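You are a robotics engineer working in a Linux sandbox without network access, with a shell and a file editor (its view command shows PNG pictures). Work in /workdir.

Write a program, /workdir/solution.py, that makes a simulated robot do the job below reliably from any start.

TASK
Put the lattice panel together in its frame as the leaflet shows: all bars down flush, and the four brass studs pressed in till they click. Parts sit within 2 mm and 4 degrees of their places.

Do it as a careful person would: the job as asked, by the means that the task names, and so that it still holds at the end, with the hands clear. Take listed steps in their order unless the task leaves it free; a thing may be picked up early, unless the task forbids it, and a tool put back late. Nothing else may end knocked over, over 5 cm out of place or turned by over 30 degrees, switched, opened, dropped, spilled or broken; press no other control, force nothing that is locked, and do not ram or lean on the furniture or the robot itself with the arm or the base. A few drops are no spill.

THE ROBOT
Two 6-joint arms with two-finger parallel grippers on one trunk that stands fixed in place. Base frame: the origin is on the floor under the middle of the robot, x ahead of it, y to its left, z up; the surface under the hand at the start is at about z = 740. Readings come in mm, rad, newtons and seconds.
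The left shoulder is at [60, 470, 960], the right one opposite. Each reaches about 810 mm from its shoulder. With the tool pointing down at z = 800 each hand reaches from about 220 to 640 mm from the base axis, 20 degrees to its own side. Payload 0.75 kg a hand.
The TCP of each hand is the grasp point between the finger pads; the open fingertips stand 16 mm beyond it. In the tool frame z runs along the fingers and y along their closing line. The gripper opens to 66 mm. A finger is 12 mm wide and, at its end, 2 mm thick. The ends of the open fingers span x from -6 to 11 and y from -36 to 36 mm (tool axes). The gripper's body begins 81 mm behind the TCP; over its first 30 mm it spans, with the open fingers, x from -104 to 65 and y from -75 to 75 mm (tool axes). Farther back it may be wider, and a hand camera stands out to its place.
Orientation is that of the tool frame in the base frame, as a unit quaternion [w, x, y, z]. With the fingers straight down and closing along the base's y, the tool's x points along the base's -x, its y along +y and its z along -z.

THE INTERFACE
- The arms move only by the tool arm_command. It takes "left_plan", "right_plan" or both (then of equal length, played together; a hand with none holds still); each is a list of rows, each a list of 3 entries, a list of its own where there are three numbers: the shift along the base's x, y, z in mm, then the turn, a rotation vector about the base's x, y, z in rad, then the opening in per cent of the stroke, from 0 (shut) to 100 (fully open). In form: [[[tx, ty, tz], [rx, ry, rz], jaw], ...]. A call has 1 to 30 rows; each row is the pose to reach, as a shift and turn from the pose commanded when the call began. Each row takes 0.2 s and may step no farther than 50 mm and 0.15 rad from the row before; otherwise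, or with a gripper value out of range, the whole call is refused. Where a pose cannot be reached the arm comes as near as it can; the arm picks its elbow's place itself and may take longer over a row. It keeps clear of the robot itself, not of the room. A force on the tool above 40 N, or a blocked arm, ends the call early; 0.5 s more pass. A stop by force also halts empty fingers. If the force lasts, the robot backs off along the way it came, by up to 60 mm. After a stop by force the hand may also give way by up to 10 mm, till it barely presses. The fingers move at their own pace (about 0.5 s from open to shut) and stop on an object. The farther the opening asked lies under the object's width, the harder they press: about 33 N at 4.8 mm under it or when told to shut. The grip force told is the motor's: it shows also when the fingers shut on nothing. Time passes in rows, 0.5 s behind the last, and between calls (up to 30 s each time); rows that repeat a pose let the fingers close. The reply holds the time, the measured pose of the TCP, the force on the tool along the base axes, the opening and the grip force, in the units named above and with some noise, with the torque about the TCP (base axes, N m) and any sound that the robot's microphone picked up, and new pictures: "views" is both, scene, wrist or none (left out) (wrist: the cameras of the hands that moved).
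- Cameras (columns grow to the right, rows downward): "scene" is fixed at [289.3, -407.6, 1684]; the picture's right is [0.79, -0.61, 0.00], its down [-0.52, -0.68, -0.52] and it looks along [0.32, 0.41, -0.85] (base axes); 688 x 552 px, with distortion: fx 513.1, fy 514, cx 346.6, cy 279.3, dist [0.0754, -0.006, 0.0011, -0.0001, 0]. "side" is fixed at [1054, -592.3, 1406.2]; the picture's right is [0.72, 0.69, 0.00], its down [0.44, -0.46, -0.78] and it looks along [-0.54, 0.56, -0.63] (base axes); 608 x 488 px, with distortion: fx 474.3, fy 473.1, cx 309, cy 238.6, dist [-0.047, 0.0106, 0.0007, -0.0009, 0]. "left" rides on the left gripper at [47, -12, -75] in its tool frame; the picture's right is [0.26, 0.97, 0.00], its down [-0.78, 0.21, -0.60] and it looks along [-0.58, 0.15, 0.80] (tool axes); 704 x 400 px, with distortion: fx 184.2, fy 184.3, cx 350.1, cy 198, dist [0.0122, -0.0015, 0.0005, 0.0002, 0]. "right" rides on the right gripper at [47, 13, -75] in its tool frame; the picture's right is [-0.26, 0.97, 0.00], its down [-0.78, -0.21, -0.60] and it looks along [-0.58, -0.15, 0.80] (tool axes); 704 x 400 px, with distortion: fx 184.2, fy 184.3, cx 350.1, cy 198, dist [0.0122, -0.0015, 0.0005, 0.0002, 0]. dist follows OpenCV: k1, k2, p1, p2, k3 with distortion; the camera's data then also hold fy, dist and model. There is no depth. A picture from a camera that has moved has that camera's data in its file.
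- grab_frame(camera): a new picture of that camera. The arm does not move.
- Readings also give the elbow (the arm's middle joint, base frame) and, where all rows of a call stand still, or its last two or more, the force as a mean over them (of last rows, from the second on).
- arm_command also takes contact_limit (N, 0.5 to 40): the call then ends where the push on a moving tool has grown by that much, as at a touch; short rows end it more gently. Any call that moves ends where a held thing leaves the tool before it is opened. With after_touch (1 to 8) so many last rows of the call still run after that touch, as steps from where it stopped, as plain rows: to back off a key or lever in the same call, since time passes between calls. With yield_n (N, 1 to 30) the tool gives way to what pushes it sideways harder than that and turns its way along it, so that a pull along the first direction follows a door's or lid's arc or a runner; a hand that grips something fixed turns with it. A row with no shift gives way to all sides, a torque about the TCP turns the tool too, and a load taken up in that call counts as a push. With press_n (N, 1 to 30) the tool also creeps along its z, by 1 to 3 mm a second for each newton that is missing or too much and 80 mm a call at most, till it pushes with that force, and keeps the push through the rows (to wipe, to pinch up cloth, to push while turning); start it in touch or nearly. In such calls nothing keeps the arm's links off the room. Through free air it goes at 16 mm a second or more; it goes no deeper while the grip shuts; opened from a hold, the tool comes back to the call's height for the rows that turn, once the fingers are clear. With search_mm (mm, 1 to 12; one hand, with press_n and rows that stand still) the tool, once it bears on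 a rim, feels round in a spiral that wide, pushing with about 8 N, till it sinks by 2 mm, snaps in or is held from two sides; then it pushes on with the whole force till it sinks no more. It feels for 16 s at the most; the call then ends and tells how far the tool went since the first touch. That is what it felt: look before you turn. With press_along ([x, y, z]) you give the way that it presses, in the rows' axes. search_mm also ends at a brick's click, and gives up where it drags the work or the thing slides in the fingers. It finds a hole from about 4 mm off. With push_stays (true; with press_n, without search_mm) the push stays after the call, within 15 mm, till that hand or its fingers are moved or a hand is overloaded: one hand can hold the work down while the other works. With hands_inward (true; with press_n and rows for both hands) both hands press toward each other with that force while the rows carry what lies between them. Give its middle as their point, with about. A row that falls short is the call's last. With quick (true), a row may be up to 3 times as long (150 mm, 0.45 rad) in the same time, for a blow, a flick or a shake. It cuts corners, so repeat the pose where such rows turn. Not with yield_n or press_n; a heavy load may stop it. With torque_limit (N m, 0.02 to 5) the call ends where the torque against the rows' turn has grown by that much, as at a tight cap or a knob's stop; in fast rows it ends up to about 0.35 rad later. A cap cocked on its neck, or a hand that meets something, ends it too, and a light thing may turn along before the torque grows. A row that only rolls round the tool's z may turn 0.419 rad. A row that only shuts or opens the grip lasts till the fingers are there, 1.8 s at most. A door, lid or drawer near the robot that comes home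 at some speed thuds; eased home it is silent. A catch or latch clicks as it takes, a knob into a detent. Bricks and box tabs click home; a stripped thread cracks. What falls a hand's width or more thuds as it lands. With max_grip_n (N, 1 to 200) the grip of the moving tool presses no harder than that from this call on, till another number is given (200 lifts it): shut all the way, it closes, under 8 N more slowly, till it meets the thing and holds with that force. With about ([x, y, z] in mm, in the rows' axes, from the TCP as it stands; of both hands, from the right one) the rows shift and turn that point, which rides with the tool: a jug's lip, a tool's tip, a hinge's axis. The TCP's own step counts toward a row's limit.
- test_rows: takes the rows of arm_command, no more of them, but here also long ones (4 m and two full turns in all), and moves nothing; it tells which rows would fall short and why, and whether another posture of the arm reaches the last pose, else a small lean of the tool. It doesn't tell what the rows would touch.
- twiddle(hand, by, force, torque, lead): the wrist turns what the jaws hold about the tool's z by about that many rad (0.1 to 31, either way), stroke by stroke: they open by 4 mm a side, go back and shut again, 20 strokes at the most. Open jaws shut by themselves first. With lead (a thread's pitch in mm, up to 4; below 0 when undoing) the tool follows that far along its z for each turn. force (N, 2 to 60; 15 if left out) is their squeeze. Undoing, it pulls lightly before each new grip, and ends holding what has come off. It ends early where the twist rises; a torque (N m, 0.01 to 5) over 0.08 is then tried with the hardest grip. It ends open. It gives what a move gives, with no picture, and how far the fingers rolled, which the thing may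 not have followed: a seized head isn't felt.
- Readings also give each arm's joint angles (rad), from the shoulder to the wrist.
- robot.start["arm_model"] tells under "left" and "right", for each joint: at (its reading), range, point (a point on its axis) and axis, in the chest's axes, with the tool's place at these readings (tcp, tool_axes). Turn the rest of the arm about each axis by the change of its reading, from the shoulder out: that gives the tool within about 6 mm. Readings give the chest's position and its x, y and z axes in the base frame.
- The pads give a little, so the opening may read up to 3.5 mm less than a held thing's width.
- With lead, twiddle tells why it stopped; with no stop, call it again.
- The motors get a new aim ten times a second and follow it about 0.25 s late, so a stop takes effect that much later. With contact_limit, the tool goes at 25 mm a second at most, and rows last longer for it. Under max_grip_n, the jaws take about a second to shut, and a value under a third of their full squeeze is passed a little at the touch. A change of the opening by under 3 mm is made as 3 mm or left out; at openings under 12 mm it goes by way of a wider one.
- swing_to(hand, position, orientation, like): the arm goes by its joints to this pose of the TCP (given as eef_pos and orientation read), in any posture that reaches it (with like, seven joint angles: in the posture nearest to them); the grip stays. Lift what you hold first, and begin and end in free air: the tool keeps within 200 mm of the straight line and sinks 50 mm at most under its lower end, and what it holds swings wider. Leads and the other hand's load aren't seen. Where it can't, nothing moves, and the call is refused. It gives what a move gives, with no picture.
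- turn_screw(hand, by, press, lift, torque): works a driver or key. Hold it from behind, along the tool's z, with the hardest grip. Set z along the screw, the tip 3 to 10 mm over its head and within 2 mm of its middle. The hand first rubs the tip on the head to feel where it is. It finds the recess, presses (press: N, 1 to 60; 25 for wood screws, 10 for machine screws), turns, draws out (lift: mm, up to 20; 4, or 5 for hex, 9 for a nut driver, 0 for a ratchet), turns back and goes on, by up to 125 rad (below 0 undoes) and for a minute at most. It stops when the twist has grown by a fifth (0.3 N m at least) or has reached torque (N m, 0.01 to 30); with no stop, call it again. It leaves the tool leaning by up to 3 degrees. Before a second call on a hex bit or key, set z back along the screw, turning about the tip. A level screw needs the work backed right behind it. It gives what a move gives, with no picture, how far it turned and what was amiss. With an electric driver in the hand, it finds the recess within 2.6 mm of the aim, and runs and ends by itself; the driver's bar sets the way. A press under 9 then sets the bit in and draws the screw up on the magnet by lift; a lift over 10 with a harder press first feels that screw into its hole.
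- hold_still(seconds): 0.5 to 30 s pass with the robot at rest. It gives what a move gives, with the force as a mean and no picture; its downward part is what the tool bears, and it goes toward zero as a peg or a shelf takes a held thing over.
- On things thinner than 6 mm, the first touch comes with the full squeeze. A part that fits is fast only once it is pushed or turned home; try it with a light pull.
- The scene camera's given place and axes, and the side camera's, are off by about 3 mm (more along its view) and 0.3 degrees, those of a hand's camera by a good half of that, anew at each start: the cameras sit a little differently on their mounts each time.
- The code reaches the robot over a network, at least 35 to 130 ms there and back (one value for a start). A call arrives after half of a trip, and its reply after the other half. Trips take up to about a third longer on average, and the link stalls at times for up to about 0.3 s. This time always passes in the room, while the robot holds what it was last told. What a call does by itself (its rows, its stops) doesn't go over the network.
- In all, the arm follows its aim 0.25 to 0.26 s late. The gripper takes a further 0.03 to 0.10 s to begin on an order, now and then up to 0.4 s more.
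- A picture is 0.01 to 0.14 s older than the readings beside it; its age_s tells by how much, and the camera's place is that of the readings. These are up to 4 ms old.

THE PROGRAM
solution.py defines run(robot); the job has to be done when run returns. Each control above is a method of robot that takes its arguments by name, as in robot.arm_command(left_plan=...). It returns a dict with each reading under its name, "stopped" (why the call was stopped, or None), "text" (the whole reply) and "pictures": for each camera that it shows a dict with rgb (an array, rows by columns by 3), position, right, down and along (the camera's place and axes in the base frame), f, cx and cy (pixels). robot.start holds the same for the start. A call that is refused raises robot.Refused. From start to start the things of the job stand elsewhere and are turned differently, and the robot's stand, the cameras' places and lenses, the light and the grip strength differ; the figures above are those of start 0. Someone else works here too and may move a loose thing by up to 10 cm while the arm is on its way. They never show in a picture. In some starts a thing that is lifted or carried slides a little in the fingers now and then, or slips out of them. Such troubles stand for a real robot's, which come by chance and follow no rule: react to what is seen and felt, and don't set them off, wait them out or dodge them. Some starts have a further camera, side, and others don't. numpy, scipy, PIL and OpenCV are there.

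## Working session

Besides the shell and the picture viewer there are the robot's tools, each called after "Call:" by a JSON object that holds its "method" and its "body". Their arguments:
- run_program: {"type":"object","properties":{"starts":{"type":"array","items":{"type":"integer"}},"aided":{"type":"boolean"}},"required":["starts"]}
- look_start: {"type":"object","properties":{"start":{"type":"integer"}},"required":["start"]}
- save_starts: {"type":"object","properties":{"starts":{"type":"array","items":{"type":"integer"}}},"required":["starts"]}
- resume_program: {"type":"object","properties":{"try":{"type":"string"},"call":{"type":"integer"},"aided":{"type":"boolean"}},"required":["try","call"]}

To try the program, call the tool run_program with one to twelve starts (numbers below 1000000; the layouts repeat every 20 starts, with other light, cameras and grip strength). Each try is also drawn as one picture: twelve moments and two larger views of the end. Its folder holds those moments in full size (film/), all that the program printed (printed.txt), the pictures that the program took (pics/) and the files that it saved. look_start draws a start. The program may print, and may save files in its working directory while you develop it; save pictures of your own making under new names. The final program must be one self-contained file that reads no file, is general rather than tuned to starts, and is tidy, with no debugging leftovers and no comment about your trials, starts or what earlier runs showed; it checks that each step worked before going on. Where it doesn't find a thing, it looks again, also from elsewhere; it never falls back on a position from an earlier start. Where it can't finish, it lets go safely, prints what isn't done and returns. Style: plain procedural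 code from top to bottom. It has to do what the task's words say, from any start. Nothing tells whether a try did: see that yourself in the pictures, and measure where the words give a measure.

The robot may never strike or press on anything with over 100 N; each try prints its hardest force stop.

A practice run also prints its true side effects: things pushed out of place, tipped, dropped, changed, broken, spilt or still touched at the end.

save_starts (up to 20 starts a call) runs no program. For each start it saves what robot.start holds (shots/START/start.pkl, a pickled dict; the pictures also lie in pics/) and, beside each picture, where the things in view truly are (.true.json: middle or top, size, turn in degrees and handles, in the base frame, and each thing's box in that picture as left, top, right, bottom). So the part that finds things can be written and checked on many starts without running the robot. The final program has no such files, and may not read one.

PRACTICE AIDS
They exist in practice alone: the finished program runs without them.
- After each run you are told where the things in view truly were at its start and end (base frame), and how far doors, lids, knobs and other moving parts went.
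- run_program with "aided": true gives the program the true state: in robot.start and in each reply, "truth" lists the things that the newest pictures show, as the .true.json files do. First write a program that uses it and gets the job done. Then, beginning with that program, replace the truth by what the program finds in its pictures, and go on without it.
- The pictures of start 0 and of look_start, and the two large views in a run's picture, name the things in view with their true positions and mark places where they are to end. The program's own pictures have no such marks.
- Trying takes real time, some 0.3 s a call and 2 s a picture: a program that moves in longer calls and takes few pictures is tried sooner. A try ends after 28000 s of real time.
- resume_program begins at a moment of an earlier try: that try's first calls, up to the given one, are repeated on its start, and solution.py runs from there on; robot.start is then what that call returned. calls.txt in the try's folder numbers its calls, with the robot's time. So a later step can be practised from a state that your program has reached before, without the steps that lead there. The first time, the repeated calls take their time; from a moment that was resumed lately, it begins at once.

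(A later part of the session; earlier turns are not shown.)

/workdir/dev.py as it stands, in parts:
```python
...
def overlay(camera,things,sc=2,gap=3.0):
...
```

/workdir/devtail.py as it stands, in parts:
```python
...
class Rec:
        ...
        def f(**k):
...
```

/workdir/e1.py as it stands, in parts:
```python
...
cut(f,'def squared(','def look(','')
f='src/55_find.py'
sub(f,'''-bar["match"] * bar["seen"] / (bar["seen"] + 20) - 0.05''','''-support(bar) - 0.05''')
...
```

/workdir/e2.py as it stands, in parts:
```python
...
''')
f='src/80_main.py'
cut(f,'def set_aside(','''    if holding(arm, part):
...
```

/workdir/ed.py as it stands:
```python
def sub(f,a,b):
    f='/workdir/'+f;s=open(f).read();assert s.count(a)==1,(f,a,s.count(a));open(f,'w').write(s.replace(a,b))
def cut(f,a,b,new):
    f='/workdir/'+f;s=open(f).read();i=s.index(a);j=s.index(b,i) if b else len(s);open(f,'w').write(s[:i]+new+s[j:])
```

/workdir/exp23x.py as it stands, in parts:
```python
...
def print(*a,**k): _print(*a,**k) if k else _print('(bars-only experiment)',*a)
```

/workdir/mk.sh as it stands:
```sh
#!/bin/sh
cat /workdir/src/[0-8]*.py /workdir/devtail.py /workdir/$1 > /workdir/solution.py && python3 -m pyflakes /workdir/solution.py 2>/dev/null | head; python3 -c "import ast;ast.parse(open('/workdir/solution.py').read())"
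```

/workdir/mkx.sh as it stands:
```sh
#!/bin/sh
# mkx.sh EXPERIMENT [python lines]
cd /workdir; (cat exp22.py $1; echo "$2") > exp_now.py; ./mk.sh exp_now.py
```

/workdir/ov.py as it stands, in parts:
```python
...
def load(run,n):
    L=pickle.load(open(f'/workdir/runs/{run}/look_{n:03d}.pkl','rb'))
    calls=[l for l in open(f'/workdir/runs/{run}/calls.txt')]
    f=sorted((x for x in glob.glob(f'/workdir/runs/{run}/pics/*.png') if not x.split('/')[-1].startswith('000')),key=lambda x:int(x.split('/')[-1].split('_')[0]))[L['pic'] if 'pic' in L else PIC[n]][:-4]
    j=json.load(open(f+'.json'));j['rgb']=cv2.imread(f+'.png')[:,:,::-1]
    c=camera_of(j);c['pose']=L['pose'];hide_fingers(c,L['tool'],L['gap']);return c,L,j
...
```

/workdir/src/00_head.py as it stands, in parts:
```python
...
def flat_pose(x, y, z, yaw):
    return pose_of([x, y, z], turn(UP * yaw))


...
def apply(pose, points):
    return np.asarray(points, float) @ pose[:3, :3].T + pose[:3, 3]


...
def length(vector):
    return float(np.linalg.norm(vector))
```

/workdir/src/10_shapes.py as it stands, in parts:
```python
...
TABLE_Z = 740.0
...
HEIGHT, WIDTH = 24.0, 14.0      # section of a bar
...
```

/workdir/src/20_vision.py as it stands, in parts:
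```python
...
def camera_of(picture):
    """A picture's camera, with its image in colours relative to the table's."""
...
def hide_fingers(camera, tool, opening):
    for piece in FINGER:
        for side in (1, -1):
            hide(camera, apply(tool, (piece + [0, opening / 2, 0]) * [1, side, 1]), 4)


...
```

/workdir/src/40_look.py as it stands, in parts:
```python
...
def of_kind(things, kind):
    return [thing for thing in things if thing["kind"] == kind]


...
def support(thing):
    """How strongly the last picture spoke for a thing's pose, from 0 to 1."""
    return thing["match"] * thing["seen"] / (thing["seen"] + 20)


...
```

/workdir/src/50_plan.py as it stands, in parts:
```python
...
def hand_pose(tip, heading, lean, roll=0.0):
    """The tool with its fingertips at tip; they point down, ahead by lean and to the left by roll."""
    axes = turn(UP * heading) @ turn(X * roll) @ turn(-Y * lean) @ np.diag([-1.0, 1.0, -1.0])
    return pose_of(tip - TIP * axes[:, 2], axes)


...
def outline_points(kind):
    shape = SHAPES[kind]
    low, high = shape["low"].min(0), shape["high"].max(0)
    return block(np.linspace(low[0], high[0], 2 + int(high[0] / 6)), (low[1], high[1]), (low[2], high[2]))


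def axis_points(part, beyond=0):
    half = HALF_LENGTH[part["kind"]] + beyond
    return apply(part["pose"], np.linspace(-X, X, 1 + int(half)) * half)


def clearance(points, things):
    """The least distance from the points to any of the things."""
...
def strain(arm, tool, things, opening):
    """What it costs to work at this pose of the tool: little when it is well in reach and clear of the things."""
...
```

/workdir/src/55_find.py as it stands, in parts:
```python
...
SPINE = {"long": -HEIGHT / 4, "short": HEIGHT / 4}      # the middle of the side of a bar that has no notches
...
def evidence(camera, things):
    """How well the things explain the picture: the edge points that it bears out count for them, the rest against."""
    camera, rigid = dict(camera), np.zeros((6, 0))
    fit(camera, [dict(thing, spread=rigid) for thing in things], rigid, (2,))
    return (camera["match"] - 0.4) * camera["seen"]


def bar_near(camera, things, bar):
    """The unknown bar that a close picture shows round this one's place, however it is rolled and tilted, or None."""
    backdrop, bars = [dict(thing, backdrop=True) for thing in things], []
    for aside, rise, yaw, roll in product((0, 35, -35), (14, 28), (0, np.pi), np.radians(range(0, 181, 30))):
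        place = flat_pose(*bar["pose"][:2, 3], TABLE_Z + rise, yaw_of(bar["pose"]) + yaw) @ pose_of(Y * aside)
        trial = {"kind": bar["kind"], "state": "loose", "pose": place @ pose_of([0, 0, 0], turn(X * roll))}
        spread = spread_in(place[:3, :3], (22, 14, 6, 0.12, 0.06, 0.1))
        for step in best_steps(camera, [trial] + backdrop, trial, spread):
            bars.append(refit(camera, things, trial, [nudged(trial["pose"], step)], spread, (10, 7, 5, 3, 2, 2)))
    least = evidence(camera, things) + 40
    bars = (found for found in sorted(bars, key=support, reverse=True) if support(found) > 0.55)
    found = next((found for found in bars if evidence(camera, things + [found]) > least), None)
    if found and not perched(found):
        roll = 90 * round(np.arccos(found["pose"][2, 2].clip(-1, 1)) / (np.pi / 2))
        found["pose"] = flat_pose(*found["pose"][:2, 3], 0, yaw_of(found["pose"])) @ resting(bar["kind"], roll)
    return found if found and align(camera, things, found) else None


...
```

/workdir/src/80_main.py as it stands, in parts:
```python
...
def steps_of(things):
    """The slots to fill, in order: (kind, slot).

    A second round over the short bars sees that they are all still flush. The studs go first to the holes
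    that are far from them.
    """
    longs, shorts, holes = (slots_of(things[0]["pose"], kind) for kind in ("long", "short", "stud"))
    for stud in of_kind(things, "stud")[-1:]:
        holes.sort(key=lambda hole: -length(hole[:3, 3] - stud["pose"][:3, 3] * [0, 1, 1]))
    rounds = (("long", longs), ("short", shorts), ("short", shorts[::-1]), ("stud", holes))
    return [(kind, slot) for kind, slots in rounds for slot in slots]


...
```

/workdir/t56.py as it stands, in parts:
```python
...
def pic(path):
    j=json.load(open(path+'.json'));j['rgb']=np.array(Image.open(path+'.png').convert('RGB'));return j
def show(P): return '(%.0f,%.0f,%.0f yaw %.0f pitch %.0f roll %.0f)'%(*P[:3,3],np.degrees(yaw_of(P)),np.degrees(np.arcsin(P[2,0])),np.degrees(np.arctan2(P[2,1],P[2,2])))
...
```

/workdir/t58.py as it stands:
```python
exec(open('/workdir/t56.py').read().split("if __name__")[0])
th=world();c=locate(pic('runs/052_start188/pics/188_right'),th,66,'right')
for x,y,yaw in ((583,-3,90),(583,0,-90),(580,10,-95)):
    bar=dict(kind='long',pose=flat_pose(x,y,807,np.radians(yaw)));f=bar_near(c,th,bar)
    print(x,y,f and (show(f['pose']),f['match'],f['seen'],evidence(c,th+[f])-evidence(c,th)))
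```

Call:
{"method": "resume_program", "body": {"try": "053_start190", "call": 463, "aided": true}}

```text
start 190: the program ran to its end; ended at 1065 s after 61 calls; force stops 3, the hardest at 59 N; side effects: none; picture: runs/057_start190/film.png
truly, at the start (base frame, mm): long teak bar middle [578.0, -183.0, 752.0], turned 3.0 degrees; long teak bar middle [596.0, -234.0, 752.0], turned -2.0 degrees; long teak bar middle [592.0, -278.0, 752.0], turned -2.0 degrees; long teak bar middle [482.0, -328.0, 752.0], turned -3.0 degrees; short ash bar middle [380.0, 331.0, 752.0], turned -102.0 degrees; short ash bar middle [482.0, 418.0, 752.0], turned -74.0 degrees; short ash bar middle [567.0, 373.0, 752.0], turned -91.0 degrees; short ash bar middle [608.0, 361.0, 752.0], turned -96.0 degrees; short ash bar middle [667.0, 373.0, 752.0], turned -88.0 degrees; short ash bar middle [740.0, 397.0, 752.0], turned -96.0 degrees; brass stud middle [509.0, -380.0, 758.0], turned -90.0 degrees; brass stud middle [561.0, -380.0, 758.0], turned -90.0 degrees; brass stud middle [613.0, -380.0, 758.0], turned -90.0 degrees; brass stud middle [665.0, -380.0, 758.0], turned -90.0 degrees; lattice frame middle [572.0, 40.0, 752.0], turned -90.0 degrees
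truly, at the end (base frame, mm): long teak bar middle [510.0, 41.0, 752.0], turned 90.0 degrees; long teak bar middle [552.0, 41.0, 752.0], turned 90.0 degrees; long teak bar middle [594.0, 41.0, 752.0], turned 90.0 degrees; long teak bar middle [636.0, 41.0, 752.0], turned 90.0 degrees; short ash bar middle [573.0, 146.0, 752.0], turned 0.0 degrees; short ash bar middle [573.0, 62.0, 752.0], turned 0.0 degrees; short ash bar middle [573.0, 20.0, 752.0], turned 0.0 degrees; short ash bar middle [573.0, 104.0, 752.0], turned 0.0 degrees; short ash bar middle [573.0, -23.0, 752.0], turned -180.0 degrees; short ash bar middle [573.0, -65.0, 752.0], turned 0.0 degrees; brass stud middle [535.0, -145.0, 750.0], turned 83.0 degrees; brass stud middle [531.0, -1.0, 750.0], turned -4.0 degrees; brass stud middle [573.0, 41.0, 751.0], turned 33.0 degrees; brass stud middle [627.0, -143.0, 751.0], turned -74.0 degrees
no path
DROPPED at [ 530.3 -133.3  749. ] 3
DROPPED at [529.6 -11.  821.6] 3
DROPPED at [559.4  56.4 815.8] 2
no path
DROPPED at [ 623.6 -134.5  749.1] 1
  TRUTH [535.0, -145.0, 750.0] yaw 83.0 tilt 90 [737.0, 763.0]
  TRUTH [531.0, -1.0, 750.0] yaw -4.0 tilt 74 [734.0, 766.0]
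  TRUTH [573.0, 41.0, 751.0] yaw 33.0 tilt 90 [736.0, 765.0]
  TRUTH [627.0, -143.0, 751.0] yaw -74.0 tilt 90 [738.0, 763.0]
calls 524
```

```bash
cd /workdir && ./mkx.sh exp30x.py "SEED=5"
```

```text
(no output)
```

Call:
{"method": "resume_program", "body": {"try": "053_start190", "call": 463, "aided": true}}

```text
start 190: the program ran to its end; ended at 1030 s after 43 calls; force stops 0; side effects: none; picture: runs/058_start190/film.png
truly, at the start (base frame, mm): long teak bar middle [578.0, -183.0, 752.0], turned 3.0 degrees; long teak bar middle [596.0, -234.0, 752.0], turned -2.0 degrees; long teak bar middle [592.0, -278.0, 752.0], turned -2.0 degrees; long teak bar middle [482.0, -328.0, 752.0], turned -3.0 degrees; short ash bar middle [380.0, 331.0, 752.0], turned -102.0 degrees; short ash bar middle [482.0, 418.0, 752.0], turned -74.0 degrees; short ash bar middle [567.0, 373.0, 752.0], turned -91.0 degrees; short ash bar middle [608.0, 361.0, 752.0], turned -96.0 degrees; short ash bar middle [667.0, 373.0, 752.0], turned -88.0 degrees; short ash bar middle [740.0, 397.0, 752.0], turned -96.0 degrees; brass stud middle [509.0, -380.0, 758.0], turned -90.0 degrees; brass stud middle [561.0, -380.0, 758.0], turned -90.0 degrees; brass stud middle [613.0, -380.0, 758.0], turned -90.0 degrees; brass stud middle [665.0, -380.0, 758.0], turned -90.0 degrees; lattice frame middle [572.0, 40.0, 752.0], turned -90.0 degrees
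truly, at the end (base frame, mm): long teak bar middle [508.0, 40.0, 752.0], turned 90.0 degrees; long teak bar middle [550.0, 40.0, 752.0], turned 90.0 degrees; long teak bar middle [592.0, 40.0, 752.0], turned 90.0 degrees; long teak bar middle [634.0, 40.0, 752.0], turned 90.0 degrees; short ash bar middle [571.0, 145.0, 752.0], turned 0.0 degrees; short ash bar middle [571.0, 60.0, 752.0], turned 0.0 degrees; short ash bar middle [571.0, 18.0, 752.0], turned 0.0 degrees; short ash bar middle [571.0, 103.0, 752.0], turned 0.0 degrees; short ash bar middle [571.0, -23.0, 752.0], turned -180.0 degrees; short ash bar middle [571.0, -65.0, 752.0], turned 0.0 degrees; brass stud middle [509.0, -380.0, 758.0], turned -90.0 degrees; brass stud middle [571.0, -45.0, 751.0], turned -99.0 degrees; brass stud middle [552.0, 17.0, 778.0], turned 9.0 degrees; brass stud middle [515.0, -20.0, 778.0], turned -47.0 degrees
no
DROPPED at [565.3 -39.1 817.7] 3
DROPPED at [551.7  22.  821.6] 1
DROPPED at [514.2 -15.3 817.9] 1
  TRUTH [509.0, -380.0, 758.0] yaw -90.0 tilt 0 [744.0, 772.0]
  TRUTH [571.0, -45.0, 751.0] yaw -99.0 tilt 94 [736.0, 766.0]
  TRUTH [552.0, 17.0, 778.0] yaw 9.0 tilt 0 [764.0, 792.0]
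  TRUTH [515.0, -20.0, 778.0] yaw -47.0 tilt 0 [764.0, 792.0]
calls 506
```

```bash
cd /workdir; for r in 054 055 056 057 058; do tail -2 runs/${r}_start190/calls.txt | tr '\n' ' '; ls runs/${r}_start190/state*; done; python3 - <<'E'
import cv2,glob,numpy as np
ims=[]
for r in ('054','055','056','057','058'):
    p=sorted(glob.glob(f'/workdir/runs/{r}_start190/pics/*scene.png'),key=lambda x:int(x.split('/')[-1].split('_')[0]))[-1]
    ims.append(cv2.resize(cv2.imread(p)[200:400,250:470],None,fx=2.6,fy=2.6,interpolation=cv2.INTER_CUBIC))
ims.append(ims[0]*0)
cv2.imwrite('/workdir/v.png',np.vstack([np.hstack(ims[:3]),np.hstack(ims[3:])]))
E
```

```text
511 1050.4 s arm_command 512 1050.5 s grab_frame runs/054_start190/state_512.pkl
517 1049.7 s arm_command 518 1049.8 s grab_frame runs/055_start190/state_518.pkl
516 1049.7 s arm_command 517 1049.8 s grab_frame runs/056_start190/state_517.pkl
523 1064.7 s arm_command 524 1064.9 s grab_frame runs/057_start190/state_524.pkl
505 1030.2 s arm_command 506 1030.3 s grab_frame runs/058_start190/state_506.pkl
```

View /workdir/v.png

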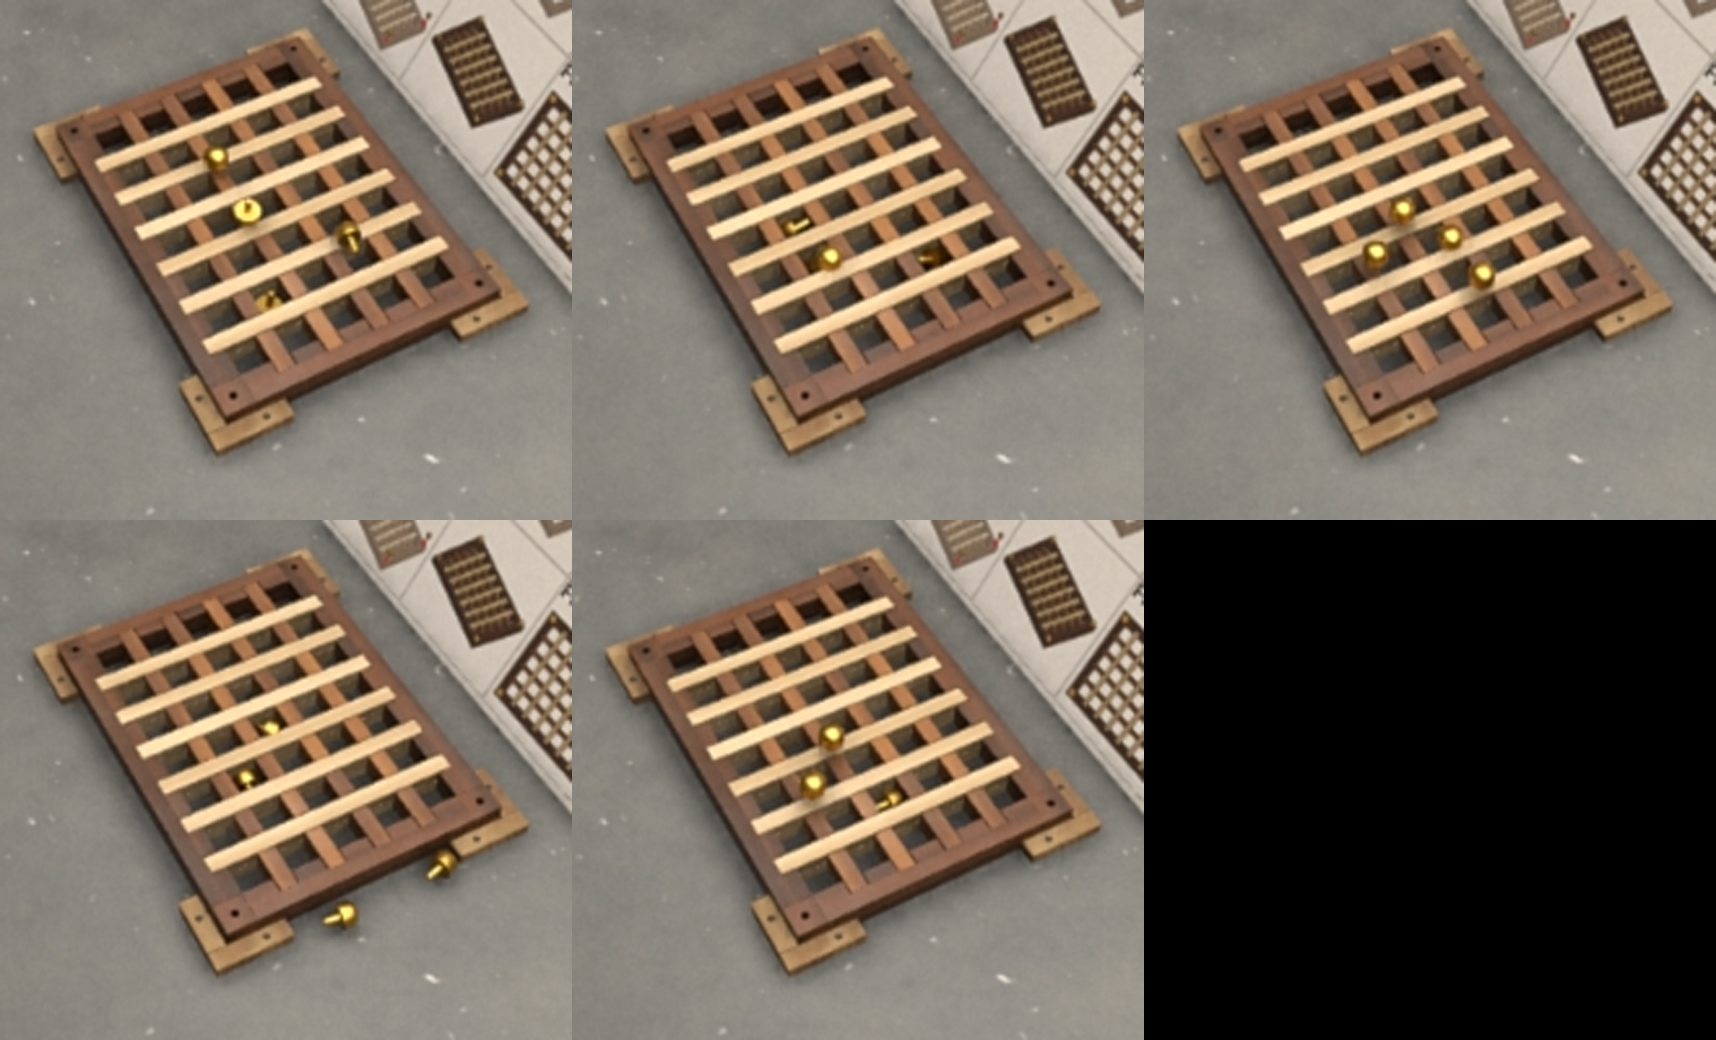

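```bash
cd /workdir && cat > t59.py <<'E'
exec(open('/workdir/t56.py').read().split("if __name__")[0])
A,things,n=pickle.load(open('runs/053_start190/state_463.pkl','rb'))
F=things[0]['pose'];print(A[0]['forearm'],show(F))
for cy in range(-2,3):
    row=[]
    for cx in range(-3,4):
        c=apply(F,[42*cx,42*cy,0]);bars=sorted(of_kind(things,'short'),key=lambda b:length(b['pose'][:3,3]-c))[:2]
        th=[t for t in things if t['kind']!='stud' and not any(t is b for b in bars)]
        best=(99,)
        for arm,head,lean,roll,dx,low in product(A,(0,),range(0,41,5),range(-30,31,10),range(0,9,2),(2,4,6,8,10)):
            g=32;r=np.radians(roll);L=np.radians(lean)
            top=low+7*np.sin(L)+ (g/2+10)*abs(np.sin(r))
            if top>=best[0]: continue
            T=hand_pose(np.r_[c[:2]+[dx,0],TABLE_Z+low+7*np.sin(L)+g/2*abs(np.sin(r))],np.radians(head),L,r)
            if strain(arm,T,th,g)<25: best=(top,arm['hand'][0],lean,roll,dx)
        row.append('%4.0f %s L%2d r%3d x%d'%best if len(best)>1 else '       none      ')
    print('x=%d'%c[0],' | '.join(row),flush=True)
E
time python3 t59.py
```

```text
199.74999374217757 (572,46,752 yaw -90 pitch 0 roll 0)
x=488   24 l L 5 r 30 x0 |    2 l L 0 r  0 x0 |    2 l L 0 r  0 x0 |    3 l L10 r  0 x0 |    4 l L20 r  0 x0 |    3 r L10 r  0 x0 |   25 l L15 r-30 x4
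x=530   25 l L15 r 30 x4 |    2 l L 0 r  0 x0 |    3 l L10 r  0 x0 |    4 l L20 r  0 x0 |    8 l L35 r  0 x0 |    4 r L20 r  0 x0 |        none      
x=572        none       |    3 l L10 r  0 x0 |    4 l L20 r  0 x0 |    8 l L35 r  0 x0 |   19 l L35 r-10 x0 |    8 r L30 r  0 x0 |        none      
x=614        none       |    5 l L25 r  0 x0 |    8 l L35 r  0 x0 |   19 l L35 r-10 x0 |        none       |   19 r L35 r 10 x0 |        none      
x=656        none       |    8 l L35 r  0 x0 |        none       |        none       |        none       |        none       |        none      
real	0m11.353s
user	0m11.442s
sys	0m0.068s
```

```bash
cd /workdir && python3 - <<'E'
from ed import *
sub('src/55_find.py','''def bar_near(camera, things, bar):''','''def intrudes(things, bar):
    """Whether the back of a bar would run through one of the things."""
    return clearance(axis_points(bar, -HEIGHT) + bar["pose"][:3, 2] * SPINE[bar["kind"]], things) < 2


def bar_near(camera, things, bar):''')
sub('src/55_find.py','product((0, 35, -35), (14, 28)','product(range(-70, 71, 35), (14, 28)')
sub('src/55_find.py','''    bars = (found for found in sorted(bars, key=support, reverse=True) if support(found) > 0.55)
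    found = next((found for found in bars if evidence(camera, things + [found]) > least), None)
''','''    bars = sorted((found for found in bars if support(found) > 0.55 and not intrudes(things, found)), key=support)
    found = next((found for found in bars[::-1] if evidence(camera, things + [found]) > least), None)
''')
sub('src/80_main.py','''    A second round over the short bars sees that they are all still flush. The studs go first to the holes
    that are far from them.
''','''    A second round over each kind of bar sees that they are all still flush. The studs go first to the holes
    that are far from them.
''')
sub('src/80_main.py','''    rounds = (("long", longs), ("short", shorts), ("short", shorts[::-1]), ("stud", holes))
''','''    rounds = (("long", longs + longs[-2::-1]), ("short", shorts + shorts[-2::-1]), ("stud", holes))
''')
E
cat > t60.py <<'E'
exec(open('/workdir/t56.py').read().split("if __name__")[0])
import re
def load(run,n):
    L=pickle.load(open(f'runs/{run}/look_{n:03d}.pkl','rb'));calls=[l.split() for l in open(f'runs/{run}/calls.txt')]
    P=sorted((x for x in glob.glob(f'runs/{run}/pics/*.png') if not x.split('/')[-1].startswith('000')),key=lambda x:int(x.split('/')[-1].split('_')[0]))
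    c=camera_of(pic(P[L['pic']][:-4]));c['pose']=L['pose'];hide_fingers(c,L['tool'],L['gap']);return c,L
if __name__=='__main__':
  for d in sorted(glob.glob('runs/05[13]_*')):
    bar=None
    for l in open(d+'/trace.txt'):
        m=re.match(r'SEEK call \d+ (..)\((-?\d+),(-?\d+),(-?\d+)',l)
        if m: bar=dict(kind={'lo':'long','sh':'short'}[m[1]],pose=flat_pose(int(m[2]),int(m[3]),752,np.radians(int(m[4]))))
        if l.startswith('  look'): n=int(l.split()[1])
        if 'SEEK FOUND' in l:
            c,L=load(d[5:],n);t0=time.time();f=bar_near(c,L['things'],bar)
            print(d,n,l.strip()[:70],'->',f and (show(f['pose']),round(f['match'],2),f['seen']),'%.0fs'%(time.time()-t0),flush=True)
E
(python3 t58.py > o0.txt &  python3 t60.py; wait); cat o0.txt
```

```text
runs/051_start176 97 SEEK FOUND lo(552,40,90 Z763 PITCH 3 ROLL -2 m0.93) z 762.8 m0.93/342 -> ('(552,40,763 yaw 90 pitch 3 roll -2)', np.float64(0.92), 345) 55s
runs/051_start178 168 SEEK FOUND lo(398,-5,90) z 752.0 m0.92/356 -> ('(398,-5,752 yaw -90 pitch 0 roll 0)', np.float64(0.92), 361) 42s
runs/051_start178 422 SEEK FOUND None None -> None 34s
runs/051_start178 425 SEEK FOUND sh(395,41,-90) z 752.0 m0.86/188 -> ('(395,41,752 yaw -90 pitch 0 roll 0)', np.float64(0.86), 190) 35s
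runs/053_start188 325 SEEK FOUND sh(396,38,90 Z747 PITCH 0 ROLL 90 m0.93) z 747.0 m0.93/229 -> ('(396,38,747 yaw 90 pitch 0 roll 90)', np.float64(0.93), 231) 31s
runs/053_start188 396 SEEK FOUND sh(393,36,-92) z 752.0 m0.85/191 -> ('(393,36,752 yaw -92 pitch 0 roll 0)', np.float64(0.85), 191) 26s
runs/053_start190 292 SEEK FOUND None None -> None 27s
runs/053_start190 295 SEEK FOUND sh(475,236,-32 Z766 PITCH 8 ROLL -16 m0.86) z 766.1 m0.86/1 -> ('(475,236,767 yaw -32 pitch 8 roll -16)', np.float64(0.86), 173) 27s
runs/053_start190 319 SEEK FOUND sh(396,49,-89) z 752.0 m0.88/186 -> ('(438,34,782 yaw -92 pitch 2 roll 47)', np.float64(0.92), 197) 24s
runs/053_start198 184 SEEK FOUND lo(387,-4,90) z 752.0 m0.92/366 -> ('(387,-4,752 yaw 90 pitch 0 roll 0)', np.float64(0.92), 365) 33s
583 -3 ('(502,-16,776 yaw -95 pitch -0 roll 1)', np.float64(0.921161825726141), 482, np.float64(383.4000000000001))
583 0 ('(502,-16,776 yaw -95 pitch -0 roll 1)', np.float64(0.921161825726141), 482, np.float64(382.4000000000001))
580 10 ('(502,-16,776 yaw -95 pitch -0 roll 1)', np.float64(0.921161825726141), 482, np.float64(381.4000000000002))
```

```bash
cd /workdir && cat > t61.py <<'E'
exec(open('/workdir/t60.py').read().split("\nif __name__")[0])
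c,L=load('053_start190',319);bar=dict(kind='short',pose=flat_pose(393,46,752,-np.pi/2));th=L['things']
_i=intrudes;ALL=[]
def intrudes(things,b): ALL.append(b);return _i(things,b)
f=bar_near(c,th,bar);e0=evidence(c,th)
for b in sorted(ALL,key=support)[::-1][:14]:
    P=apply(b['pose'],outline_points('short'));print(show(b['pose']),'%.2f/%d sup %.3f ev %.0f gap %.1f low %.1f'%(b['match'],b['seen'],support(b),evidence(c,th+[b])-e0,clearance(P,th),P[:,2].min()-740))
print(c['pose'][:3,3]);cv2.imwrite('v.png',overlay(c,th+[f]))
E
python3 t61.py
```

```text
(438,34,782 yaw -92 pitch 2 roll 47) 0.92/197 sup 0.834 ev 47 gap 1.7 low 24.9
(444,32,777 yaw -92 pitch 2 roll 46) 0.91/166 sup 0.812 ev 41 gap 0.0 low 19.5
(396,49,752 yaw -89 pitch -0 roll -0) 0.88/186 sup 0.796 ev 90 gap 44.3 low -0.1
(396,49,752 yaw -90 pitch -0 roll 0) 0.88/186 sup 0.796 ev 89 gap 44.4 low 0.1
(396,49,752 yaw -90 pitch -0 roll -0) 0.88/186 sup 0.796 ev 90 gap 44.5 low 0.1
(396,49,752 yaw -90 pitch -0 roll -0) 0.88/186 sup 0.796 ev 90 gap 44.5 low 0.1
(396,49,752 yaw -90 pitch 0 roll -0) 0.88/185 sup 0.795 ev 89 gap 44.6 low -0.1
(396,49,752 yaw -90 pitch 0 roll -0) 0.88/185 sup 0.795 ev 89 gap 44.6 low -0.1
(396,49,752 yaw -90 pitch 0 roll 0) 0.88/185 sup 0.790 ev 91 gap 44.6 low 0.1
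(396,49,752 yaw -90 pitch 0 roll -0) 0.88/185 sup 0.790 ev 89 gap 44.5 low -0.1
(396,49,752 yaw -90 pitch 0 roll -0) 0.88/185 sup 0.790 ev 88 gap 44.7 low -0.1
(396,49,752 yaw -90 pitch 0 roll -0) 0.87/187 sup 0.787 ev 88 gap 45.1 low -0.4
(396,49,752 yaw -90 pitch 0 roll 0) 0.87/187 sup 0.787 ev 88 gap 44.7 low -0.1
(396,49,752 yaw -90 pitch 0 roll -0) 0.87/186 sup 0.786 ev 88 gap 44.6 low -0.3
[256.99  35.14 937.66]
```

View /workdir/v.png

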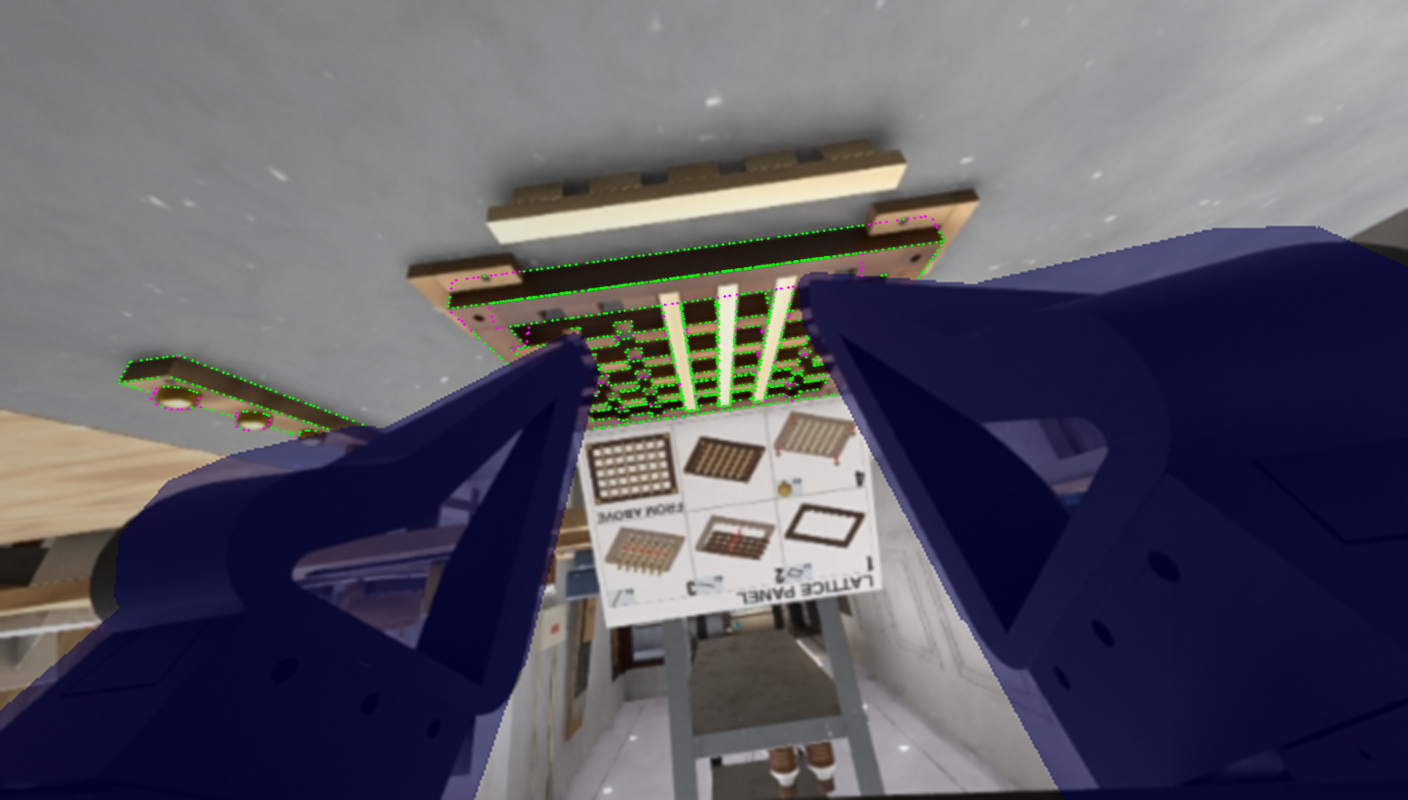

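```bash
cd /workdir; ls; wc -l src/*; grep -n "def bar_near" -A60 src/55_find.py
```

```text
an1.py
an10.py
an11.py
an12.py
an13.py
an14.py
an15.py
an16.py
an17.py
an2.py
an22.py
an23.py
an24.py
an25.py
an26.py
an27.py
an28.py
an29.py
an3.py
an30.py
an31.py
an4.py
an5.py
an6.py
an7.py
an8.py
an9.py
bak
crop.py
dev.py
devtail.py
dv.sh
e1.py
e2.py
e3.py
e40.py
e41.py
e42.py
e43.py
ed.py
exp1.py
exp10.py
exp11.py
exp12.py
exp13.py
exp2.py
exp20.py
exp21.py
exp22.py
exp23.py
exp23x.py
exp25.py
exp25x.py
exp26.py
exp26x.py
exp27.py
exp28.py
exp28x.py
exp3.py
exp30x.py
exp4.py
exp5.py
exp6.py
exp7.py
exp8.py
exp9.py
exp_now.py
kin.py
lib0.py
lib1.py
lint.py
mk.sh
mkx.sh
mont.py
o0.txt
o1.txt
ov.py
pics
rs.sh
runs
shots
solution.py
src
stair.npy
start0
summ.py
t1.py
t10.py
t11.py
t12.py
t13.py
t14.py
t15.py
t16.py
t17.py
t18.py
t19.py
t19b.py
t2.py
t20.py
t21.py
t22.py
t23.py
t24.py
t25.py
t26.py
t27.py
t28.py
t29.py
t2b.sh
t3.py
t30.py
t31.py
t32.py
t33.py
t34.py
t35.py
t36.py
t4.py
t40.py
t41.py
t42.py
t43.py
t44.py
t45.py
t46.py
t47.py
t5.py
t50.py
t51.py
t52.py
t53.py
t54.py
t55.py
t56.py
t57.py
t58.py
t59.py
t6.py
t60.py
t61.py
t7.py
t8.py
t9.py
tv.sh
v.png
v1.png
v2.png
   69 src/00_head.py
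  117 src/10_shapes.py
  226 src/20_vision.py
  223 src/30_arms.py
  118 src/40_look.py
  308 src/50_plan.py
  331 src/55_find.py
  210 src/60_bars.py
  129 src/70_studs.py
  116 src/80_main.py
 1847 total
241:def bar_near(camera, things, bar):
242-    """The unknown bar that a close picture shows round this one's place, however it is rolled and tilted, or None."""
243-    backdrop, bars = [dict(thing, backdrop=True) for thing in things], []
244-    for aside, rise, yaw, roll in product(range(-70, 71, 35), (14, 28), (0, np.pi), np.radians(range(0, 181, 30))):
245-        place = flat_pose(*bar["pose"][:2, 3], TABLE_Z + rise, yaw_of(bar["pose"]) + yaw) @ pose_of(Y * aside)
246-        trial = {"kind": bar["kind"], "state": "loose", "pose": place @ pose_of([0, 0, 0], turn(X * roll))}
247-        spread = spread_in(place[:3, :3], (22, 14, 6, 0.12, 0.06, 0.1))
248-        for step in best_steps(camera, [trial] + backdrop, trial, spread):
249-            bars.append(refit(camera, things, trial, [nudged(trial["pose"], step)], spread, (10, 7, 5, 3, 2, 2)))
250-    least = evidence(camera, things) + 40
251-    bars = sorted((found for found in bars if support(found) > 0.55 and not intrudes(things, found)), key=support)
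252-    found = next((found for found in bars[::-1] if evidence(camera, things + [found]) > least), None)
253-    if found and not perched(found):
254-        roll = 90 * round(np.arccos(found["pose"][2, 2].clip(-1, 1)) / (np.pi / 2))
255-        found["pose"] = flat_pose(*found["pose"][:2, 3], 0, yaw_of(found["pose"])) @ resting(bar["kind"], roll)
256-    return found if found and align(camera, things, found) else None
257-
258-
259-def seek(arms, things, bar):
260-    """While a bar is missing, look round the place where it was lost, from up to three sides."""
261-    middle, views, tried = np.r_[bar["pose"][:2, 3], TABLE_Z + HEIGHT], [], []
262-    for arm, swing, lean in product(arms, np.radians(range(0, 360, 20)), np.radians((15, 30, 45))):
263-        view = hand_pose(middle, yaw_of(bar["pose"]) + swing, lean) @ pose_of([-20, 0, -125])
264-        views.append((strain(arm, view, things, STROKE) + 8 * np.cos(swing) ** 2 + lean_cost(lean - 0.2), arm, view))
265-    for cost, arm, view in sorted(views, key=lambda view: view[0]):
266-        fresh = len(tried) < 3 and all(length(difference(view, other)[3:]) > 0.6 for other in tried)
267-        if missing(things, bar["kind"]) and fresh and cost < np.inf:
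268-            tried.append(view)
269-            if make_way(arms, things, arm) and travel(arm, things, view, STROKE):
270-                found = bar_near(look(arm, things), things, bar)
271-                things += [found] if found else []
272-
273-
274-def viewpoints(arm, things):
275-    """Poses of the tool from which its camera overlooks the frame and the table on its own side."""
276-    side = np.sign(arm["points"][1][1])
277-    middle = things[0]["pose"][:3, 3] if things else np.r_[AREA.mean((0, 1)), TABLE_Z]
278-    return [hand_pose(middle + [x, side * y, z], side * np.radians(heading), np.radians(lean))
279-            for x, y, z, heading, lean in VIEWS]
280-
281-
282-def displaced(camera, things, thing):
283-    """Whether the picture shows bare table along the top of a loose bar."""
284-    if thing["kind"] not in SPINE or thing["state"] != "loose":
285-        return False
286-    eye, up = camera["pose"][:3, 3], thing["pose"][:3, 2]
287-    points = axis_points(thing) + up * [1, 1, 0] * SPINE[thing["kind"]] + UP * (WIDTH / 2 + 3 * abs(up[2]))
288-    pixels = project(camera, apply(inverse(camera["pose"]), points))
289-    rgb = sample(camera["image"], pixels[None])[0]
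290-    brightness, redness = tone(rgb).T
291-    bare = (np.abs(brightness) < 0.35) & (redness < 0.15) & np.all(rgb < camera["glare"], axis=1)
292-    return np.sum(bare & (cast(eye, points - eye, things)[1] >= 0) & in_view(camera, pixels)) > 6
293-
294-
295-def search(arms, things, camera):
296-    """Add the things that the picture shows; where it hints at a stud, look there closely."""
297-    find_all(camera, things)
298-    for hint in stray_brass(camera, things)[:3] if of_kind(things, "holder") else []:
299-        spot = ray_at(camera, hint, TABLE_Z + 15)
300-        if missing(things, "stud"):
301-            arm, _ = reach_over(arms, things, [spot + UP * 20, spot + UP * 35 - X * 50], STROKE)
```

```bash
cd /workdir; cat t58.py; echo ------; cat t60.py; echo ------; cat t61.py; echo -----; cat mk.sh mkx.sh
```

```text
exec(open('/workdir/t56.py').read().split("if __name__")[0])
th=world();c=locate(pic('runs/052_start188/pics/188_right'),th,66,'right')
for x,y,yaw in ((583,-3,90),(583,0,-90),(580,10,-95)):
    bar=dict(kind='long',pose=flat_pose(x,y,807,np.radians(yaw)));f=bar_near(c,th,bar)
    print(x,y,f and (show(f['pose']),f['match'],f['seen'],evidence(c,th+[f])-evidence(c,th)))
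------
exec(open('/workdir/t56.py').read().split("if __name__")[0])
import re
def load(run,n):
    L=pickle.load(open(f'runs/{run}/look_{n:03d}.pkl','rb'));calls=[l.split() for l in open(f'runs/{run}/calls.txt')]
    P=sorted((x for x in glob.glob(f'runs/{run}/pics/*.png') if not x.split('/')[-1].startswith('000')),key=lambda x:int(x.split('/')[-1].split('_')[0]))
    c=camera_of(pic(P[L['pic']][:-4]));c['pose']=L['pose'];hide_fingers(c,L['tool'],L['gap']);return c,L
if __name__=='__main__':
  for d in sorted(glob.glob('runs/05[13]_*')):
    bar=None
    for l in open(d+'/trace.txt'):
        m=re.match(r'SEEK call \d+ (..)\((-?\d+),(-?\d+),(-?\d+)',l)
        if m: bar=dict(kind={'lo':'long','sh':'short'}[m[1]],pose=flat_pose(int(m[2]),int(m[3]),752,np.radians(int(m[4]))))
        if l.startswith('  look'): n=int(l.split()[1])
        if 'SEEK FOUND' in l:
            c,L=load(d[5:],n);t0=time.time();f=bar_near(c,L['things'],bar)
            print(d,n,l.strip()[:70],'->',f and (show(f['pose']),round(f['match'],2),f['seen']),'%.0fs'%(time.time()-t0),flush=True)
------
exec(open('/workdir/t60.py').read().split("\nif __name__")[0])
c,L=load('053_start190',319);bar=dict(kind='short',pose=flat_pose(393,46,752,-np.pi/2));th=L['things']
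_i=intrudes;ALL=[]
def intrudes(things,b): ALL.append(b);return _i(things,b)
f=bar_near(c,th,bar);e0=evidence(c,th)
for b in sorted(ALL,key=support)[::-1][:14]:
    P=apply(b['pose'],outline_points('short'));print(show(b['pose']),'%.2f/%d sup %.3f ev %.0f gap %.1f low %.1f'%(b['match'],b['seen'],support(b),evidence(c,th+[b])-e0,clearance(P,th),P[:,2].min()-740))
print(c['pose'][:3,3]);cv2.imwrite('v.png',overlay(c,th+[f]))
-----
#!/bin/sh
cat /workdir/src/[0-8]*.py /workdir/devtail.py /workdir/$1 > /workdir/solution.py && python3 -m pyflakes /workdir/solution.py 2>/dev/null | head; python3 -c "import ast;ast.parse(open('/workdir/solution.py').read())"
#!/bin/sh
# mkx.sh EXPERIMENT [python lines]
cd /workdir; (cat exp22.py $1; echo "$2") > exp_now.py; ./mk.sh exp_now.py
```

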